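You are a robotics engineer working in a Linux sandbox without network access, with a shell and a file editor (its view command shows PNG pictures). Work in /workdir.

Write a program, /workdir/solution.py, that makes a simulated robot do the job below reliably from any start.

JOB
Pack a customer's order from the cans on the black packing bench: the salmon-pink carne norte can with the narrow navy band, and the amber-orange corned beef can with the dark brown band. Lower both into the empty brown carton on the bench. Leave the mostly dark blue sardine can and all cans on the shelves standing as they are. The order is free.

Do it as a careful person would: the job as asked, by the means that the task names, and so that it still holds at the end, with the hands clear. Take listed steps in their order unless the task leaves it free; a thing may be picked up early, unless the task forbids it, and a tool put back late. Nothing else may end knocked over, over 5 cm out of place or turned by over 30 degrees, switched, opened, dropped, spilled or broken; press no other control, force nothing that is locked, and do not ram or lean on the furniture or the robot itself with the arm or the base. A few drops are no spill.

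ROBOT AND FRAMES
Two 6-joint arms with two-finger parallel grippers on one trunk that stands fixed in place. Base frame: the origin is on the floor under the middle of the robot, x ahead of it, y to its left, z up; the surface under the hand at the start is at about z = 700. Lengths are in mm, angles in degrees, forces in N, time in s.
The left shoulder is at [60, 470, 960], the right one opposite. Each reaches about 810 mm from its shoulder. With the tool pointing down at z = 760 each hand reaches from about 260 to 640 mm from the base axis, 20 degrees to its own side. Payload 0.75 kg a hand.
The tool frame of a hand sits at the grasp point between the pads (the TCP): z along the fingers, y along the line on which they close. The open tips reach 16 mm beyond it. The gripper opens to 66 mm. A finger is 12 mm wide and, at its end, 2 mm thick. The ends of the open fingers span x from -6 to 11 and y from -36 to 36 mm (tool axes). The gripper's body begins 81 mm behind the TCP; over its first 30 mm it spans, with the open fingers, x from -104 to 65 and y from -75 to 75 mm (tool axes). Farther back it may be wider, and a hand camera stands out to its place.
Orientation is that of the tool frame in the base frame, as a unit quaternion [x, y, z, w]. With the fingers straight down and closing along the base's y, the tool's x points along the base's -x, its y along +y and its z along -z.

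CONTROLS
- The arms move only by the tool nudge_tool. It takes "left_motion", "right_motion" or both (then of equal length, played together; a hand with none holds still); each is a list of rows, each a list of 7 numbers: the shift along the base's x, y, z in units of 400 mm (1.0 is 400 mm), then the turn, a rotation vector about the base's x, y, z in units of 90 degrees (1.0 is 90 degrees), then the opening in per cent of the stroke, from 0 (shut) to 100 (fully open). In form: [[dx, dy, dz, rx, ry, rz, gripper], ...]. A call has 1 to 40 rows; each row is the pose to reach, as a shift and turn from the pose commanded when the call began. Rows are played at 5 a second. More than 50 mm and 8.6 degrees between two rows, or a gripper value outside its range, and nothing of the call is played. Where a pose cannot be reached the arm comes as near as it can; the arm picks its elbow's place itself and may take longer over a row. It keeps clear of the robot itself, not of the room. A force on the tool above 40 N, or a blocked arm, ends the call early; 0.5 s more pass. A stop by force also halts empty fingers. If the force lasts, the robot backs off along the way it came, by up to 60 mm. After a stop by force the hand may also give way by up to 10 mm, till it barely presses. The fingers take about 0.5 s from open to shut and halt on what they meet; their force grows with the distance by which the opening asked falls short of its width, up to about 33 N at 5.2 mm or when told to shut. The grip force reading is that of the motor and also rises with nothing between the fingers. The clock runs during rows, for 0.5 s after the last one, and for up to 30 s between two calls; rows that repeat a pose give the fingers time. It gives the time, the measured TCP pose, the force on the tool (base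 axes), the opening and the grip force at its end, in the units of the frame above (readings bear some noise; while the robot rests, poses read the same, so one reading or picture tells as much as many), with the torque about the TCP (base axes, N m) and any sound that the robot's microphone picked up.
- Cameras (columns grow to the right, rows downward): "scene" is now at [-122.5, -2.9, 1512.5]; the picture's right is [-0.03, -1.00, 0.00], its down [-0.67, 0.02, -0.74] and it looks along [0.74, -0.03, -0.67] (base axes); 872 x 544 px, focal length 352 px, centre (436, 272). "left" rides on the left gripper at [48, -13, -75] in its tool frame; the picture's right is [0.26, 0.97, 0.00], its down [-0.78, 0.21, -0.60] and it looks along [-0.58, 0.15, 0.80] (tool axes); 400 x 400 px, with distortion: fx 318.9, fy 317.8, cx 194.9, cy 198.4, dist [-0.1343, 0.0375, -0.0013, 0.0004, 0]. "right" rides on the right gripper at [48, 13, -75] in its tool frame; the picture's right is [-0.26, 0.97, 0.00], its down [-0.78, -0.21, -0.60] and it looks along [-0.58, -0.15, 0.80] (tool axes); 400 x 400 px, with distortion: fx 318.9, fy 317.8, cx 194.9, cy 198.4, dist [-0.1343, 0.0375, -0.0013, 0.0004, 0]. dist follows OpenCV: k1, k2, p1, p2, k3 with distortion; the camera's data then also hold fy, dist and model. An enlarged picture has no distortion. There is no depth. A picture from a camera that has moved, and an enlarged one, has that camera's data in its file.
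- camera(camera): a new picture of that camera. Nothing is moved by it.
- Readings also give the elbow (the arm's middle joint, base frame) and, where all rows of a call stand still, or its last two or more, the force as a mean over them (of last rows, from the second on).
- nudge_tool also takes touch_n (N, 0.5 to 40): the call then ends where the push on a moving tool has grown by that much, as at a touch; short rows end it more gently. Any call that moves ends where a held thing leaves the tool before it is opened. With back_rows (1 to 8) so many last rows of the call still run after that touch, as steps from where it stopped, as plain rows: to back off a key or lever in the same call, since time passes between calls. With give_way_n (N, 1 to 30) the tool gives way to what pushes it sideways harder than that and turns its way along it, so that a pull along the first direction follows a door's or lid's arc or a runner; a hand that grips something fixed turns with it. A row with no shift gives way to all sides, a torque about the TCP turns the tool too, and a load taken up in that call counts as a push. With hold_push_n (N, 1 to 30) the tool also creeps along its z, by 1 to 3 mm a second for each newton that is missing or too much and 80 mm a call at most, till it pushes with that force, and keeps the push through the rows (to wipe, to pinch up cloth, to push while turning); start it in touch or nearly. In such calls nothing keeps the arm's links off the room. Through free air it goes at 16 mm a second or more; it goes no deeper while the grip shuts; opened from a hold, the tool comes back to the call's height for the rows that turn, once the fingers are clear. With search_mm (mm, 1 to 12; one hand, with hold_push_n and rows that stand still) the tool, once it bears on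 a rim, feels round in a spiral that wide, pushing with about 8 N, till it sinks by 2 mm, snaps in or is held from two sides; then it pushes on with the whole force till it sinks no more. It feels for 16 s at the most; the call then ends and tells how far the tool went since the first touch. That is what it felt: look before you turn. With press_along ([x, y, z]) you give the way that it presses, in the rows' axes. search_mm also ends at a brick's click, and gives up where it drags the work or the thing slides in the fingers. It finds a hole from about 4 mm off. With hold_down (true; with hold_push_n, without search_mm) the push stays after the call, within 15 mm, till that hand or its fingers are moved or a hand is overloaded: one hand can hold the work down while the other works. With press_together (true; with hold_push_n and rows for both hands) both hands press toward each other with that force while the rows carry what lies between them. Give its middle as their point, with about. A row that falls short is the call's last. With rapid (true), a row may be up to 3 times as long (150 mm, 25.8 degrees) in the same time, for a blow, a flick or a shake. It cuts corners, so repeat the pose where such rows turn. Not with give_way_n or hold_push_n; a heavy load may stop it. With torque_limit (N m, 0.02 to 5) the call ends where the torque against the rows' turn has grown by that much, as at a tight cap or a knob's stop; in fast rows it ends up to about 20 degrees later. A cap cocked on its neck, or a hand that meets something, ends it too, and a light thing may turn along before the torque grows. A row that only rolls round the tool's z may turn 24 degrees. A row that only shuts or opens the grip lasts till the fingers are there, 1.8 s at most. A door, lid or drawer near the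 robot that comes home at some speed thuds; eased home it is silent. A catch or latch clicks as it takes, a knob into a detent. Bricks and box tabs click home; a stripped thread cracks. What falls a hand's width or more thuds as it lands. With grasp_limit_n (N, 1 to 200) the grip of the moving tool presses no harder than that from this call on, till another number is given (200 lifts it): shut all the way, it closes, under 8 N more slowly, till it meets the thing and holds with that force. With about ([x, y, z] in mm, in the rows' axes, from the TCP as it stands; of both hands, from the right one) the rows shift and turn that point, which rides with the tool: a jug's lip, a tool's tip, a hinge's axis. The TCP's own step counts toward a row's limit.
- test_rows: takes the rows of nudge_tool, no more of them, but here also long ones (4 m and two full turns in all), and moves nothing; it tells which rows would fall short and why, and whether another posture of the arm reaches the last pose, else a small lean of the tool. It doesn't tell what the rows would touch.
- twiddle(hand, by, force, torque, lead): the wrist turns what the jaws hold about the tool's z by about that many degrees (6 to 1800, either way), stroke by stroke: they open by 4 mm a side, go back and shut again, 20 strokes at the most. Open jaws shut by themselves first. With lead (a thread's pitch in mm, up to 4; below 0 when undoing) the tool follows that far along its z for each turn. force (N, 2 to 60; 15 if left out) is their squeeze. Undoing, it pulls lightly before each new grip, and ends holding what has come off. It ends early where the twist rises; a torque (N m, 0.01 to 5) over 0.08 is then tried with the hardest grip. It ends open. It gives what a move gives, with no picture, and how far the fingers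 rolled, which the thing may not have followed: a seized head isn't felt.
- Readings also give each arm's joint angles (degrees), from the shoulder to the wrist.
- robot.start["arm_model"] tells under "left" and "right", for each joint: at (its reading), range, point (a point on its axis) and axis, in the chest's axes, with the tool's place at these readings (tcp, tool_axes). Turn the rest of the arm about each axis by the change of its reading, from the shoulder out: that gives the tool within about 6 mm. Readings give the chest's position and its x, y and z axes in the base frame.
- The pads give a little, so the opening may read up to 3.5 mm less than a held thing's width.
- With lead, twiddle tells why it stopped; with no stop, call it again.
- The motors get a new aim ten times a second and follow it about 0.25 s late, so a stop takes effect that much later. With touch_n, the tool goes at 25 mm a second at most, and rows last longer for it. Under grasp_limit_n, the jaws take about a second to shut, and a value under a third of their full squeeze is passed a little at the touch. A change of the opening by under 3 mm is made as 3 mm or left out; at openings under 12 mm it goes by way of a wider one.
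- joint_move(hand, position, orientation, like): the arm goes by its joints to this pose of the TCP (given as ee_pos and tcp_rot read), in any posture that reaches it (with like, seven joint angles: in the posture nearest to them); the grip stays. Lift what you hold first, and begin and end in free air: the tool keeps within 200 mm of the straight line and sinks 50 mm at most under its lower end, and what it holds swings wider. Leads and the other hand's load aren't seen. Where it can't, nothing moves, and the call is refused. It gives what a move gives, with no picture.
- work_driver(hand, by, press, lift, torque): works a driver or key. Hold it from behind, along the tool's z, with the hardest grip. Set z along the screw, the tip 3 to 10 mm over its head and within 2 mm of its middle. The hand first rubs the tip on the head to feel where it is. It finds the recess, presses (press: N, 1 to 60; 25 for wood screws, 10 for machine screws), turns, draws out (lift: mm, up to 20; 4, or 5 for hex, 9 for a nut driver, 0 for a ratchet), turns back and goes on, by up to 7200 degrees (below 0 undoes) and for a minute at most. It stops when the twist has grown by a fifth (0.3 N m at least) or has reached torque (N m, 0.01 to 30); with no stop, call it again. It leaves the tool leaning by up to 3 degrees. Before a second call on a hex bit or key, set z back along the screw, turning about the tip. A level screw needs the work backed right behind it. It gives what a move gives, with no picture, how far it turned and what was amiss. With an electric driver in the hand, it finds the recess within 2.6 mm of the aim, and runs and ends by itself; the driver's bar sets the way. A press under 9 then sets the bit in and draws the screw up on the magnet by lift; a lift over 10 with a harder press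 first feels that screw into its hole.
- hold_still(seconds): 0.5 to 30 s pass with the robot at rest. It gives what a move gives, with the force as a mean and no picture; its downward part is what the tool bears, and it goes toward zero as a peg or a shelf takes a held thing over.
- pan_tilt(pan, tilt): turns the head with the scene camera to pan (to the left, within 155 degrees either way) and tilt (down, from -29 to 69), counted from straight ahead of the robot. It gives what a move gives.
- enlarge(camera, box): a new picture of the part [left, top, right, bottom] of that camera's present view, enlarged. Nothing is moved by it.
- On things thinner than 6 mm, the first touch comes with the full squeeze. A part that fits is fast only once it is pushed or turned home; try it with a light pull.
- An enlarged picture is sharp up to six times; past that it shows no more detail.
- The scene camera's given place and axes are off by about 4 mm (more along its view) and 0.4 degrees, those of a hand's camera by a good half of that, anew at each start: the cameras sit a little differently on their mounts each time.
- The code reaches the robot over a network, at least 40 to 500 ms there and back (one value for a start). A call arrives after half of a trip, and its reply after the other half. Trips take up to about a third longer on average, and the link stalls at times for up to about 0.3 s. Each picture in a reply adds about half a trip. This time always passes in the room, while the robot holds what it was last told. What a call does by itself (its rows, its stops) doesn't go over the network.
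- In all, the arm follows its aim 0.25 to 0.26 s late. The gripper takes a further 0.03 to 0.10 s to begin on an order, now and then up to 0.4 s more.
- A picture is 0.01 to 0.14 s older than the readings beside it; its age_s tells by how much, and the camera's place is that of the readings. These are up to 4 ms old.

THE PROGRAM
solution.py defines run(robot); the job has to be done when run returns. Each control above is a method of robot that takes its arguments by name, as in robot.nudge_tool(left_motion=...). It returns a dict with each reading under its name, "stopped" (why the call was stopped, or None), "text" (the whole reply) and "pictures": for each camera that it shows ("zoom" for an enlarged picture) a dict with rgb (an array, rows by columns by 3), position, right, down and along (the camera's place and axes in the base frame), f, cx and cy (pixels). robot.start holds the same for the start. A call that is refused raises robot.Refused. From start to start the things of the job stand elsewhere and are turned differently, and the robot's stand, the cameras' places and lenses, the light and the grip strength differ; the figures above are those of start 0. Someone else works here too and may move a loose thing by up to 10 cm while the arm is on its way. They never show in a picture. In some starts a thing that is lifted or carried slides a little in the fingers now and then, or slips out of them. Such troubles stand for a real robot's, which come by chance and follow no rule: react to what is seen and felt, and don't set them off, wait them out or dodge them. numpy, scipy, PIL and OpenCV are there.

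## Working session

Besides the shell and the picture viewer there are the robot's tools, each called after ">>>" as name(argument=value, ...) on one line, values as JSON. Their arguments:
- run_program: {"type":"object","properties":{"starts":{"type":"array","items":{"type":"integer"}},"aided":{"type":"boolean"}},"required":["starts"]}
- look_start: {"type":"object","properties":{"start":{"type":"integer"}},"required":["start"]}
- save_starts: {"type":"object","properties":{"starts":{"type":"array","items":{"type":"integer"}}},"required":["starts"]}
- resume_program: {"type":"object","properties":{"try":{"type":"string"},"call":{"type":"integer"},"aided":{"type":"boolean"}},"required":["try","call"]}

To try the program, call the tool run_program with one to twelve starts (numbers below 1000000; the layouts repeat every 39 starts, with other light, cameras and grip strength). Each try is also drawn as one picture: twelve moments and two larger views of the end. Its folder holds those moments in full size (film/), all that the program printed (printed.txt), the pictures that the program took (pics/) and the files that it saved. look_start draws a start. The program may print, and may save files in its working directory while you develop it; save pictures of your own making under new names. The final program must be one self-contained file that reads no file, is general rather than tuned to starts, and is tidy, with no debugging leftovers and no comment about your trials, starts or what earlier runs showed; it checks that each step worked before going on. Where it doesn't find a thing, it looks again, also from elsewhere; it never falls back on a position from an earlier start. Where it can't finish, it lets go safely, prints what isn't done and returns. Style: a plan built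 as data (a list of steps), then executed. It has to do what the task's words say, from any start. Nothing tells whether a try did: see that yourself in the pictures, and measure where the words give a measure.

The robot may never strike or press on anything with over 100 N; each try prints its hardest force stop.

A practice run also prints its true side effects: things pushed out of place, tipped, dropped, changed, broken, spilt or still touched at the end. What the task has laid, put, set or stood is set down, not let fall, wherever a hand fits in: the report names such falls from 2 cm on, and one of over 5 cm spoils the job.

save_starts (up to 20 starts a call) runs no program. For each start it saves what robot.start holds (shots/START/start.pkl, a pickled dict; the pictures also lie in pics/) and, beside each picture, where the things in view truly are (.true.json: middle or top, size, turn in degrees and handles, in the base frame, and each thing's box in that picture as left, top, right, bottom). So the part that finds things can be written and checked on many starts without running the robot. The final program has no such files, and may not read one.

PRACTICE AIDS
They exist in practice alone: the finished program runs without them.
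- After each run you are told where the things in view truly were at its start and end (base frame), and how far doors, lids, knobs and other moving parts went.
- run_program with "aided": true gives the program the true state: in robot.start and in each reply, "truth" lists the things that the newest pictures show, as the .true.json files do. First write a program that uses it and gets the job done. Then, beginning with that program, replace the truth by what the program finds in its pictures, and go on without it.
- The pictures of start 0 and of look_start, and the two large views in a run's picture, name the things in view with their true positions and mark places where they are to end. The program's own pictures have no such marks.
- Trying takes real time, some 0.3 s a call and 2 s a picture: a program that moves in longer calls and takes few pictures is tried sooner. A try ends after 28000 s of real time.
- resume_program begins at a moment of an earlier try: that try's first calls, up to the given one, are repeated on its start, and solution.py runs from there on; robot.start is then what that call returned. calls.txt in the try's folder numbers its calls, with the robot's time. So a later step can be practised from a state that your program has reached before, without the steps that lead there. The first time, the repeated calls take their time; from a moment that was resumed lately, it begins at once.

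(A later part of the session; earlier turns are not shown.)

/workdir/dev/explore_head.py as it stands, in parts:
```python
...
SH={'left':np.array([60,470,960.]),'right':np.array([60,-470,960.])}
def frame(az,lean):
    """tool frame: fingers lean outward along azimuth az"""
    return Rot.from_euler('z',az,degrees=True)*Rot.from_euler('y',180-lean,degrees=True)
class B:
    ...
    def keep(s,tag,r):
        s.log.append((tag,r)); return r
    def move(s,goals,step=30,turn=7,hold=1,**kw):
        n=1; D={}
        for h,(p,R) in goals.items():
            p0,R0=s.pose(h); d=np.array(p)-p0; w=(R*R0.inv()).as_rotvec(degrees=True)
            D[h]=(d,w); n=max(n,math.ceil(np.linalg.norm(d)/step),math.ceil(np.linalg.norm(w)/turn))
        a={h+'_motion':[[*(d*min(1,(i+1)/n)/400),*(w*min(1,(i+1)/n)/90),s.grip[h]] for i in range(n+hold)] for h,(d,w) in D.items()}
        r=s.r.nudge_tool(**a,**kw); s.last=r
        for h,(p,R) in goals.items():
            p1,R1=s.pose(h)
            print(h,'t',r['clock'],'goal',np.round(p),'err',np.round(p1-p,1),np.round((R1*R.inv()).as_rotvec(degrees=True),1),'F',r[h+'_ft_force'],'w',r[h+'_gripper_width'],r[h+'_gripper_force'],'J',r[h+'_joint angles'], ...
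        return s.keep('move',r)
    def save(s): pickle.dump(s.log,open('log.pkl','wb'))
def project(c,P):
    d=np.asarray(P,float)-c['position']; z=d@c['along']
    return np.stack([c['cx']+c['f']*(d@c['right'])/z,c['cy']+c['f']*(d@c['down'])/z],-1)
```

View /workdir/pics/a.png

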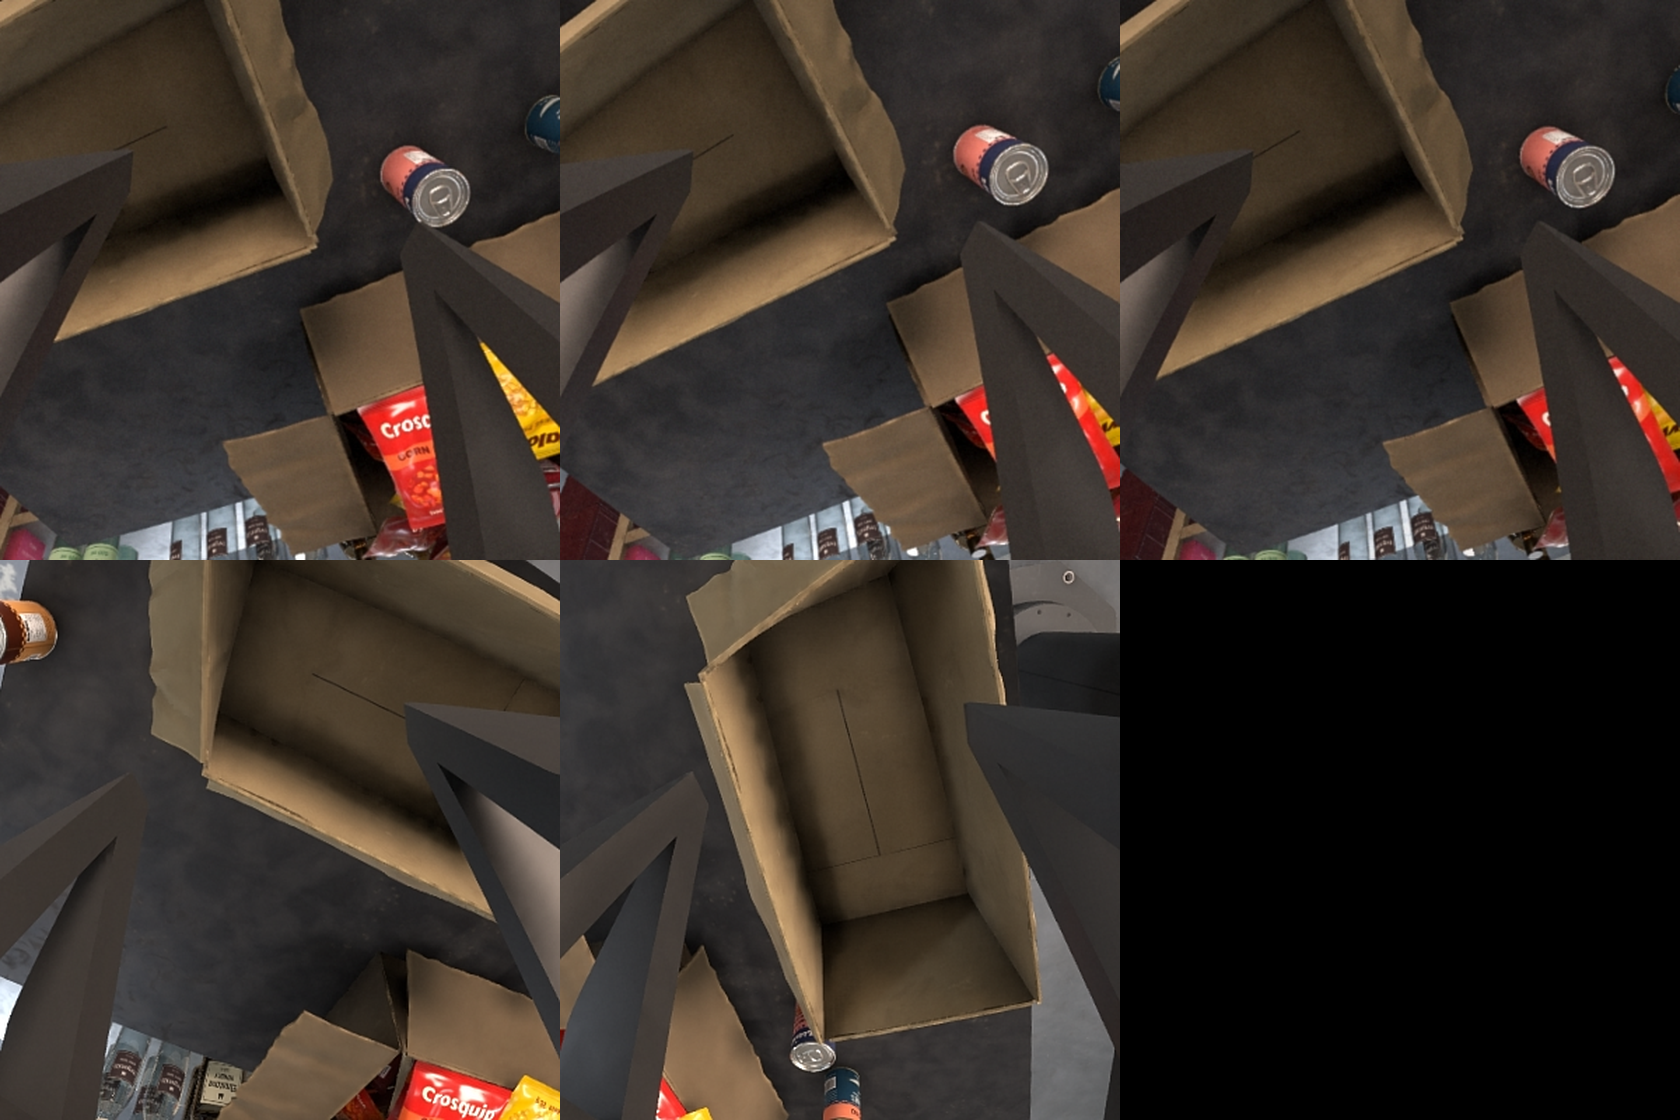

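View /workdir/pics/b.png

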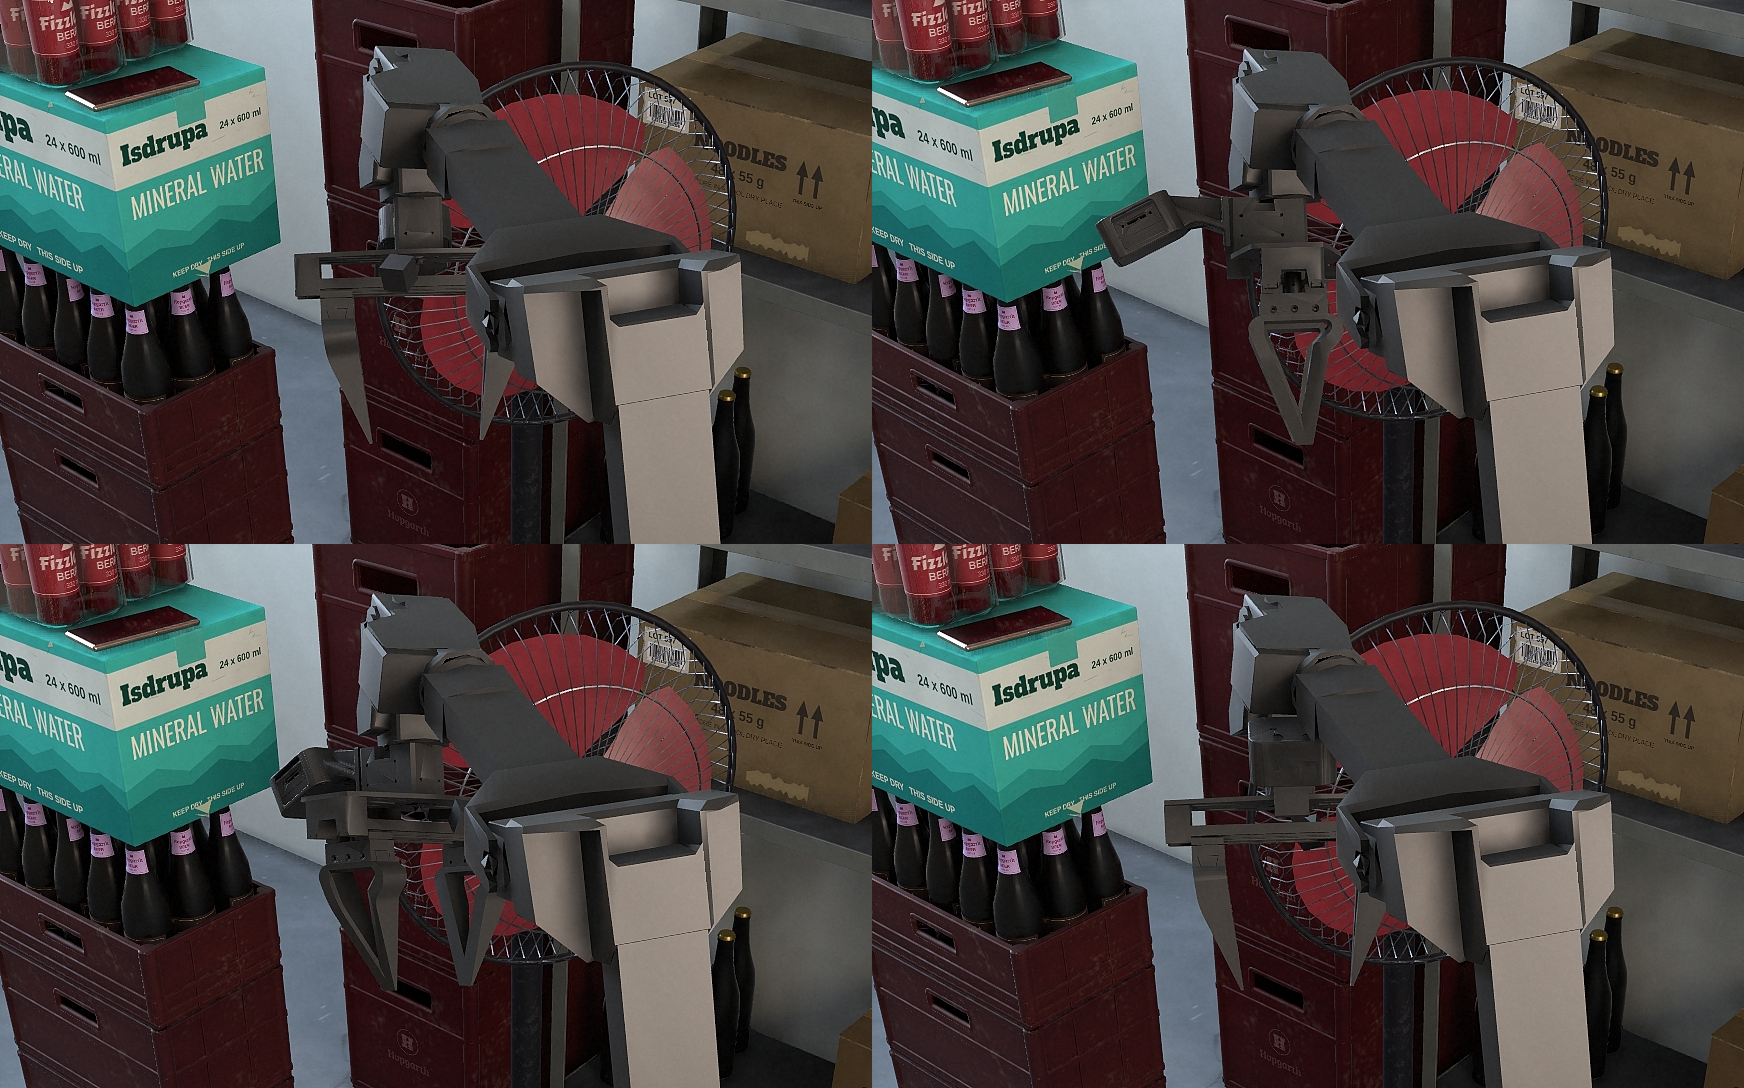

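```bash
cd /workdir; cat > dev/geo.py <<'E'
import pickle,numpy as np,cv2,json
from scipy.optimize import least_squares
from scipy.spatial.transform import Rotation as Rot
L=pickle.load(open('runs/004_start0/log.pkl','rb'))
c=[r for t,r in L if t=='carton'][-1]['pictures']['right']
K=np.array([[c['f'],0,c['cx']],[0,c['fy'],c['cy']],[0,0,1]])
def und(p):
    p=(np.array(p,float)-560)/1.4
    return cv2.undistortPoints(p.reshape(-1,1,2),K,c['dist']).reshape(-1,2)
R0=np.stack([c['right'],c['down'],c['along']],1)
P=np.array([[503,-165,872],[501,147,872],[320,142,872],[550,268,788]],float)
u=und([(704,680),(825,1040),(1039,1002),(812,1053)])
def res(x):
    R=Rot.from_rotvec(x[:3]).as_matrix()@R0; q=(P-c['position']-x[3:])@R
    return np.r_[((q[:,:2]/q[:,2:]-u)*319).ravel(),x[3:]/6]
s=least_squares(res,np.zeros(6)); print(np.degrees(s.x[:3]),s.x[3:],s.fun.round(1))
R=Rot.from_rotvec(s.x[:3]).as_matrix()@R0; o=c['position']+s.x[3:]
for n,p in dict(fr=(890,577),fl=(968,895),bl=(822,922),seam0=(838,690),seam1=(879,853)).items():
    d=R@np.r_[und([p])[0],1]; print(n,(o+d*(704-o[2])/d[2]).round())
z=json.load(open('runs/003_start0/pics/007_zoom.json'))
def bp(p,h):
    d=np.array(z['along'])+np.array(z['right'])*(p[0]-z['cx'])/z['f']+np.array(z['down'])*(p[1]-544-z['cy'])/z['f']
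    o=np.array(z['position']); return (o+d*(h-o[2])/d[2]).round()
for n,p,h in [('BL',(207,667),872),('BR',(580,670),872),('FR',(694,818),872),('FL',(181,852),872),('fBL',(235,789),704),('fBR',(578,796),704),('flapF_L',(209,951),793),('flapF_R',(645,907),793),('footFR',(628,920),700),('flapL_F',(155,898),793),('flapL_B',(172,730),793),('CN',(91,696),788),('CB',(804,730),788)]: print(n,bp(p,h))
import os
for s in range(20):
    T={t['name']+('_top' if 'top' in t else ''):t for t in json.load(open(f'shots/{s}/pics/000_scene.true.json'))['things']}
    c=np.array(T['can carton']['centre'])
    print(s,[(n[11:15],(np.array(t['pivot'])-c).tolist(),t['now']) for n,t in sorted(T.items()) if 'can carton' in n and 'flap' in n])
E
python3 dev/geo.py
```

```text
[-0.35024547  1.57156026  1.65523338] [ 1.82670625 -9.77381535  4.92152783] [-0.5 -1.4  2.8  0.5 -2.9  1.2  1.2  0.1  0.3 -1.6  0.8]
fr [ 370. -204.  704.]
fl [337. 138. 704.]
bl [512. 139. 704.]
seam0 [ 435. -119.  704.]
seam1 [429.  61. 704.]
BL [506. 155. 872.]
BR [ 503. -158.  872.]
FR [ 348. -224.  872.]
FL [317. 152. 872.]
fBL [509. 150. 704.]
fBR [ 501. -178.  704.]
flapF_L [282. 138. 793.]
flapF_R [ 321. -198.  793.]
footFR [ 367. -207.  700.]
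flapL_F [329. 186. 793.]
flapL_B [506. 197. 793.]
CN [552. 279. 788.]
CB [ 511. -372.  788.]
0 [('back', [90.0, -121.0, 88.0], 245.0), ('fron', [-96.0, 178.0, 88.0], 252.0), ('left', [86.0, 187.0, 83.0], 245.0), ('righ', [-61.0, -186.0, 83.0], 232.0)]
1 [('back', [90.0, -121.0, 88.0], 245.0), ('fron', [-96.0, 178.0, 88.0], 252.0), ('left', [86.0, 187.0, 83.0], 245.0), ('righ', [-61.0, -186.0, 83.0], 232.0)]
2 [('back', [90.0, -121.0, 88.0], 245.0), ('fron', [-96.0, 178.0, 88.0], 252.0), ('left', [86.0, 187.0, 83.0], 245.0), ('righ', [-61.0, -186.0, 83.0], 232.0)]
3 [('back', [90.0, -121.0, 88.0], 245.0), ('fron', [-96.0, 178.0, 88.0], 252.0), ('left', [86.0, 187.0, 83.0], 245.0), ('righ', [-61.0, -186.0, 83.0], 232.0)]
4 [('back', [90.0, -121.0, 88.0], 245.0), ('fron', [-96.0, 178.0, 88.0], 252.0), ('left', [86.0, 187.0, 83.0], 245.0), ('righ', [-61.0, -186.0, 83.0], 232.0)]
5 [('back', [90.0, -121.0, 88.0], 245.0), ('fron', [-96.0, 178.0, 88.0], 252.0), ('left', [86.0, 187.0, 83.0], 245.0), ('righ', [-61.0, -186.0, 83.0], 232.0)]
6 [('back', [90.0, -121.0, 88.0], 245.0), ('fron', [-96.0, 178.0, 88.0], 252.0), ('left', [86.0, 187.0, 83.0], 245.0), ('righ', [-61.0, -186.0, 83.0], 232.0)]
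7 [('back', [90.0, -121.0, 88.0], 245.0), ('fron', [-96.0, 178.0, 88.0], 252.0), ('left', [86.0, 187.0, 83.0], 245.0), ('righ', [-61.0, -186.0, 83.0], 232.0)]
8 [('back', [90.0, -121.0, 88.0], 245.0), ('fron', [-96.0, 178.0, 88.0], 252.0), ('left', [86.0, 187.0, 83.0], 245.0), ('righ', [-61.0, -186.0, 83.0], 232.0)]
9 [('back', [90.0, -121.0, 88.0], 245.0), ('fron', [-96.0, 178.0, 88.0], 252.0), ('left', [86.0, 187.0, 83.0], 245.0), ('righ', [-61.0, -186.0, 83.0], 232.0)]
10 [('back', [90.0, -121.0, 88.0], 245.0), ('fron', [-96.0, 178.0, 88.0], 252.0), ('left', [86.0, 187.0, 83.0], 245.0), ('righ', [-61.0, -186.0, 83.0], 232.0)]
11 [('back', [90.0, -121.0, 88.0], 245.0), ('fron', [-96.0, 178.0, 88.0], 252.0), ('left', [86.0, 187.0, 83.0], 245.0), ('righ', [-61.0, -186.0, 83.0], 232.0)]
12 [('back', [90.0, -121.0, 88.0], 245.0), ('fron', [-96.0, 178.0, 88.0], 252.0), ('left', [86.0, 187.0, 83.0], 245.0), ('righ', [-61.0, -186.0, 83.0], 232.0)]
13 [('back', [90.0, -121.0, 88.0], 245.0), ('fron', [-96.0, 178.0, 88.0], 252.0), ('left', [86.0, 187.0, 83.0], 245.0), ('righ', [-61.0, -186.0, 83.0], 232.0)]
14 [('back', [90.0, -121.0, 88.0], 245.0), ('fron', [-96.0, 178.0, 88.0], 252.0), ('left', [86.0, 187.0, 83.0], 245.0), ('righ', [-61.0, -186.0, 83.0], 232.0)]
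15 [('back', [90.0, -121.0, 88.0], 245.0), ('fron', [-96.0, 178.0, 88.0], 252.0), ('left', [86.0, 187.0, 83.0], 245.0), ('righ', [-61.0, -186.0, 83.0], 232.0)]
16 [('back', [90.0, -121.0, 88.0], 245.0), ('fron', [-96.0, 178.0, 88.0], 252.0), ('left', [86.0, 187.0, 83.0], 245.0), ('righ', [-61.0, -186.0, 83.0], 232.0)]
17 [('back', [90.0, -121.0, 88.0], 245.0), ('fron', [-96.0, 178.0, 88.0], 252.0), ('left', [86.0, 187.0, 83.0], 245.0), ('righ', [-61.0, -186.0, 83.0], 232.0)]
18 [('back', [90.0, -121.0, 88.0], 245.0), ('fron', [-96.0, 178.0, 88.0], 252.0), ('left', [86.0, 187.0, 83.0], 245.0), ('righ', [-61.0, -186.0, 83.0], 232.0)]
19 [('back', [90.0, -121.0, 88.0], 245.0), ('fron', [-96.0, 178.0, 88.0], 252.0), ('left', [86.0, 187.0, 83.0], 245.0), ('righ', [-61.0, -186.0, 83.0], 232.0)]
```

```bash
cd /workdir; python3 - <<'E'
import pickle,numpy as np
from scipy.spatial.transform import Rotation as Rot
np.set_printoptions(suppress=True,linewidth=200)
for s in range(20):
    d=pickle.load(open(f'shots/{s}/start.pkl','rb'))
    o=[]
    for h in ['left','right']:
        c=d['pictures'][h]; R=Rot.from_quat(d[h+'_tcp_rot']).inv()
        o+= [R.apply(c['position']-d[h+'_ee_pos']).round(), R.apply(c['along']).round(2), c['f'],c['rgb'].shape[:2], c.get('model')]
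    print(s,*o, 'dist' in d['pictures']['scene'], d['left_ee_pos'],d['right_ee_pos'],np.round(d['left_tcp_rot'],2),np.round(d['right_tcp_rot'],2),d['left_gripper_width'])
from PIL import Image
W=Image.new('RGB',(436*4,272*3))
for i in range(12):
    d=pickle.load(open(f'/workdir/shots/{8+i}/start.pkl','rb'))
    W.paste(Image.fromarray(d['pictures']['scene']['rgb']).resize((436,272),Image.LANCZOS),(436*(i%4),272*(i//4)))
W.save('pics/a.png')
E
python3 -c "import cv2,scipy,numpy;print(cv2.__version__,scipy.__version__,numpy.__version__)"; pip list 2>/dev/null | head -30
```

```text
0 [ 48. -13. -75.] [-0.58  0.15  0.8 ] 318.9 (400, 400) radial [ 48.  12. -75.] [-0.58 -0.15  0.8 ] 318.9 (400, 400) radial False [281.1, 72.0, 1095.5] [304.5, -180.9, 1083.9] [ 0.  1.  0. -0.] [-0.  1. -0. -0.] 66.0
1 [ 48. -12. -75.] [-0.58  0.15  0.8 ] 318.9 (400, 400) radial [ 48.  13. -75.] [-0.58 -0.16  0.8 ] 318.9 (400, 400) radial False [315.2, 161.6, 1059.2] [326.4, -137.0, 1058.4] [ 0.  1.  0. -0.] [-0.  1. -0. -0.] 65.9
2 [ 48. -13. -75.] [-0.58  0.15  0.8 ] 318.9 (400, 400) radial [ 48.  13. -75.] [-0.58 -0.15  0.8 ] 318.9 (400, 400) radial False [281.4, 71.2, 1058.1] [314.0, -163.8, 1059.3] [ 0.    1.    0.01 -0.  ] [-0.  1. -0. -0.] 65.9
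3 [ 48. -13. -75.] [-0.58  0.15  0.8 ] 318.9 (400, 400) radial [ 48.  11. -74.] [-0.57 -0.15  0.8 ] 318.9 (400, 400) radial False [347.1, 694.2, 1047.4] [386.3, -242.6, 1059.1] [ 0.    1.   -0.01 -0.02] [-0.  1. -0. -0.] 66.0
4 [ 47. -13. -75.] [-0.58  0.16  0.8 ] 318.9 (400, 400) radial [ 48.  14. -75.] [-0.58 -0.15  0.8 ] 318.9 (400, 400) radial False [272.4, 98.3, 1058.2] [323.9, -144.0, 1058.8] [ 0.  1.  0. -0.] [-0.  1. -0. -0.] 66.1
5 [ 48. -13. -75.] [-0.58  0.15  0.8 ] 318.9 (400, 400) radial [ 46.  13. -74.] [-0.58 -0.15  0.8 ] 318.9 (400, 400) radial False [345.8, 695.8, 1046.8] [328.5, -132.2, 1058.4] [ 0.    1.   -0.01 -0.02] [-0.  1. -0. -0.] 65.9
6 [ 47. -12. -75.] [-0.58  0.15  0.8 ] 318.9 (400, 400) radial [ 49.  13. -74.] [-0.58 -0.15  0.8 ] 318.9 (400, 400) radial False [323.7, 144.7, 1059.1] [269.7, -106.3, 1113.7] [ 0.  1.  0. -0.] [-0.  1. -0. -0.] 65.9
7 [ 47. -13. -75.] [-0.58  0.15  0.8 ] 318.9 (400, 400) radial [ 47.  14. -74.] [-0.58 -0.15  0.8 ] 318.9 (400, 400) radial False [273.6, 97.8, 1058.7] [268.2, -111.0, 1100.9] [ 0.  1.  0. -0.] [-0.  1. -0. -0.] 66.0
8 [ 48. -13. -75.] [-0.58  0.15  0.8 ] 318.9 (400, 400) radial [ 47.  12. -75.] [-0.58 -0.15  0.8 ] 318.9 (400, 400) radial False [335.3, 710.4, 1077.3] [325.5, -139.1, 1058.6] [ 0.    1.   -0.01 -0.01] [-0.  1. -0. -0.] 65.9
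9 [ 48. -12. -75.] [-0.58  0.15  0.8 ] 318.9 (400, 400) radial [ 48.  12. -75.] [-0.58 -0.15  0.8 ] 318.9 (400, 400) radial False [330.4, 128.0, 1058.9] [268.4, -109.8, 1105.3] [ 0.  1.  0. -0.] [ 0.  1. -0. -0.] 65.9
10 [ 48. -12. -75.] [-0.58  0.15  0.8 ] 318.9 (400, 400) radial [ 49.  12. -74.] [-0.58 -0.15  0.8 ] 318.9 (400, 400) radial False [273.7, 97.2, 1059.1] [313.1, -166.0, 1086.5] [ 0.  1.  0. -0.] [ 0.  1. -0. -0.] 65.9
11 [ 48. -13. -75.] [-0.58  0.15  0.8 ] 318.9 (400, 400) radial [ 48.  12. -74.] [-0.58 -0.15  0.8 ] 318.9 (400, 400) radial False [281.4, 69.4, 1057.8] [321.5, -267.9, 1133.4] [ 0.  1.  0. -0.] [ 0.  1. -0. -0.] 66.0
12 [ 48. -13. -75.] [-0.58  0.15  0.8 ] 318.9 (400, 400) radial [ 47.  13. -75.] [-0.58 -0.15  0.8 ] 318.9 (400, 400) radial False [329.2, 131.9, 1058.7] [264.3, -119.2, 1087.8] [ 0.  1.  0. -0.] [-0.  1. -0. -0.] 66.0
13 [ 48. -13. -75.] [-0.58  0.15  0.8 ] 318.9 (400, 400) radial [ 48.  12. -75.] [-0.58 -0.15  0.8 ] 318.9 (400, 400) radial False [275.8, 91.3, 1058.3] [309.7, -171.6, 1058.8] [ 0.  1.  0. -0.] [-0.  1. -0. -0.] 66.0
14 [ 48. -13. -75.] [-0.58  0.15  0.8 ] 318.9 (400, 400) radial [ 47.  12. -75.] [-0.58 -0.15  0.8 ] 318.9 (400, 400) radial False [282.5, 62.2, 1057.3] [315.8, -160.7, 1058.8] [ 0.    1.    0.01 -0.  ] [ 0.  1. -0. -0.] 66.1
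15 [ 48. -13. -75.] [-0.58  0.15  0.8 ] 318.9 (400, 400) radial [ 47.  13. -75.] [-0.58 -0.15  0.8 ] 318.9 (400, 400) radial False [358.7, 678.5, 1047.7] [357.6, -217.1, 1059.5] [ 0.    1.   -0.01 -0.02] [-0.  1. -0. -0.] 65.9
16 [ 48. -12. -75.] [-0.58  0.15  0.8 ] 318.9 (400, 400) radial [ 48.  12. -74.] [-0.58 -0.15  0.8 ] 318.9 (400, 400) radial False [307.7, 176.2, 1058.9] [329.4, -131.1, 1059.2] [ 0.  1.  0. -0.] [ 0.  1. -0. -0.] 66.1
17 [ 48. -13. -75.] [-0.58  0.15  0.8 ] 318.9 (400, 400) radial [ 47.  12. -75.] [-0.58 -0.15  0.8 ] 318.9 (400, 400) radial False [328.8, 716.9, 1072.3] [272.2, -100.2, 1101.0] [ 0.    1.   -0.01 -0.01] [-0.  1. -0. -0.] 65.9
18 [ 48. -12. -75.] [-0.58  0.15  0.8 ] 318.9 (400, 400) radial [ 49.  13. -75.] [-0.58 -0.15  0.8 ] 318.9 (400, 400) radial False [263.8, 121.5, 1101.5] [272.4, -99.2, 1058.4] [ 0.    1.    0.01 -0.  ] [-0.    1.   -0.01 -0.  ] 66.1
19 [ 48. -12. -75.] [-0.58  0.15  0.8 ] 318.9 (400, 400) radial [ 49.  13. -74.] [-0.58 -0.15  0.8 ] 318.9 (400, 400) radial False [340.7, 702.6, 1047.0] [356.3, -219.0, 1058.9] [-0.    1.   -0.01 -0.02] [-0.  1. -0. -0.] 66.1
4.12.0 1.16.1 2.3.5
```

View /workdir/pics/a.png

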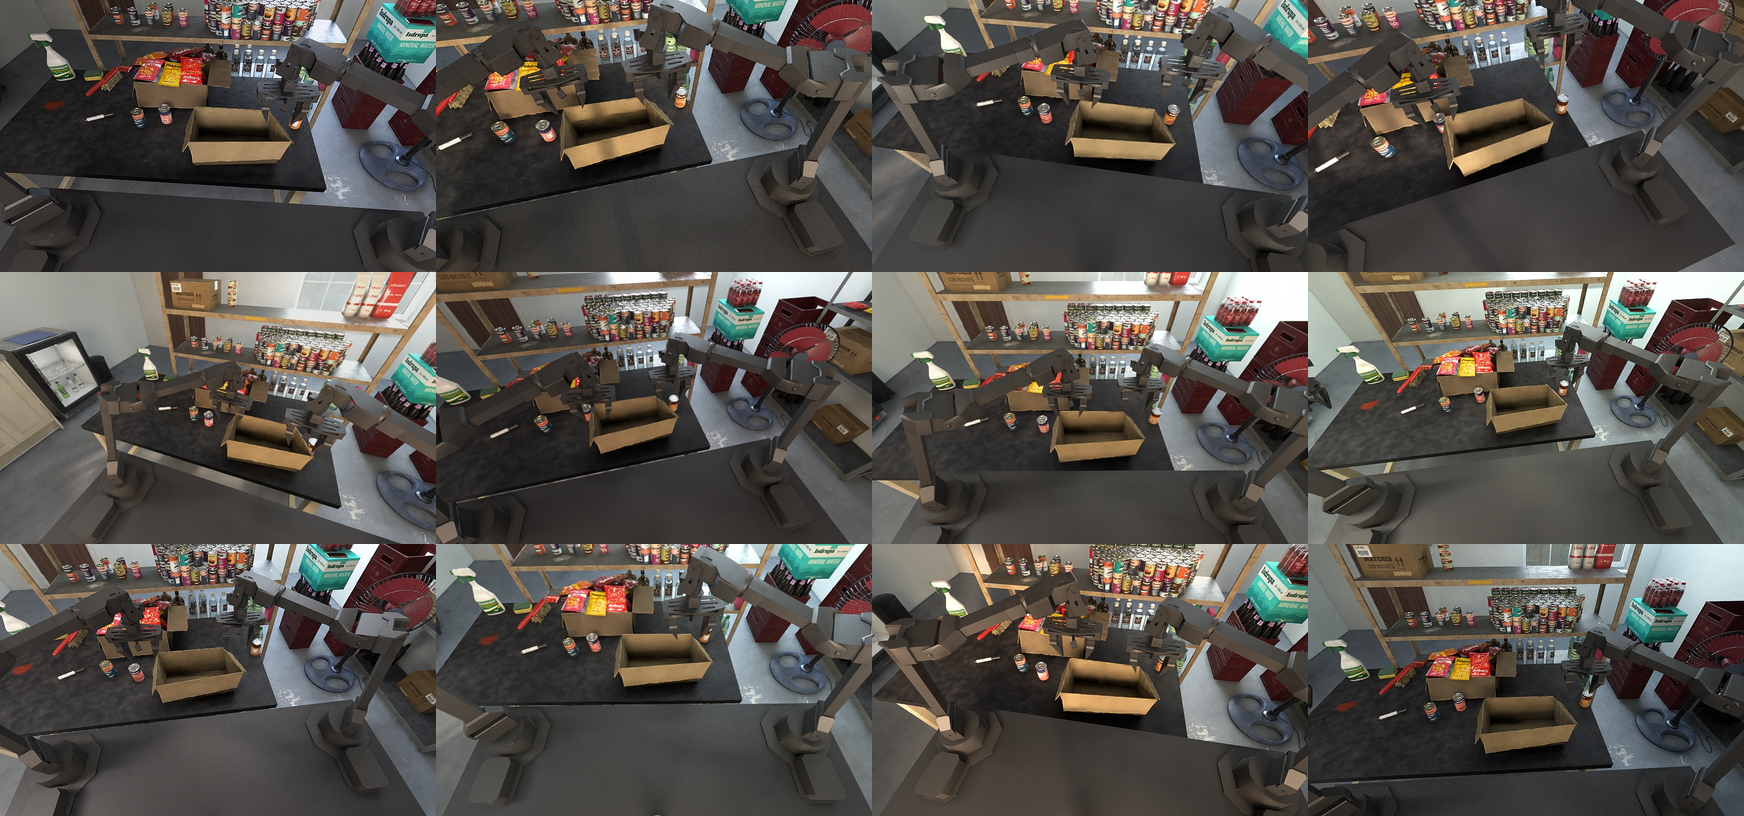

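```bash
cd /workdir; cat dev/explore_head.py | sed 's/^            print(h,/            0 and print(h,/' > solution.py; cat >> solution.py <<'E'
def run(robot):
    b=B(robot); T={}
    def upd(r):
        for t in r['truth']: T[t['name']+('_top' if 'top' in t else '')]=t
    upd(robot.start)
    r=b.move({'left':([290,620,1080],frame(30,0)),'right':([290,-620,1080],frame(-30,0))})
    robot.pan_tilt(pan=0,tilt=48)
    r=b.keep('scene',robot.camera(camera='scene')); upd(r); sc=r['pictures']['scene']
    q=project(sc,[[x,y,z] for x in (250,800) for y in (-520,560) for z in (700,800)])
    box=[int(v) for v in (*q.min(0),*q.max(0))]
    r=b.keep('area',robot.enlarge(camera='scene',box=box)); print(box,r['text'])
    for h,n in [('left','carne norte can'),('right','corned beef can')]:
        c=np.array(T[n]['centre']); d=c-SH[h]; az=math.degrees(math.atan2(d[1],d[0]))
        u,v=project(sc,c)
        b.keep('zoom '+n,robot.enlarge(camera='scene',box=[int(u-72),int(v-45),int(u+72),int(v+45)]))
        R=frame(az,25); top=c+[0,0,44]
        b.move({h:(top+R.apply([0,0,-220]),R)})
        for back in [130,50]:
            top=np.array(T[n]['centre'])+[0,0,44]
            b.move({h:(top+R.apply([0,0,-back]),R)})
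            r=b.keep('hand '+n,robot.camera(camera=h)); upd(r)
        b.move({h:(top+R.apply([0,0,-200]),R)})
        b.move({h:([290,620*np.sign(SH[h][1]),1080],frame(30*np.sign(SH[h][1]),0))})
    b.save()
E
```

```text
(no output)
```

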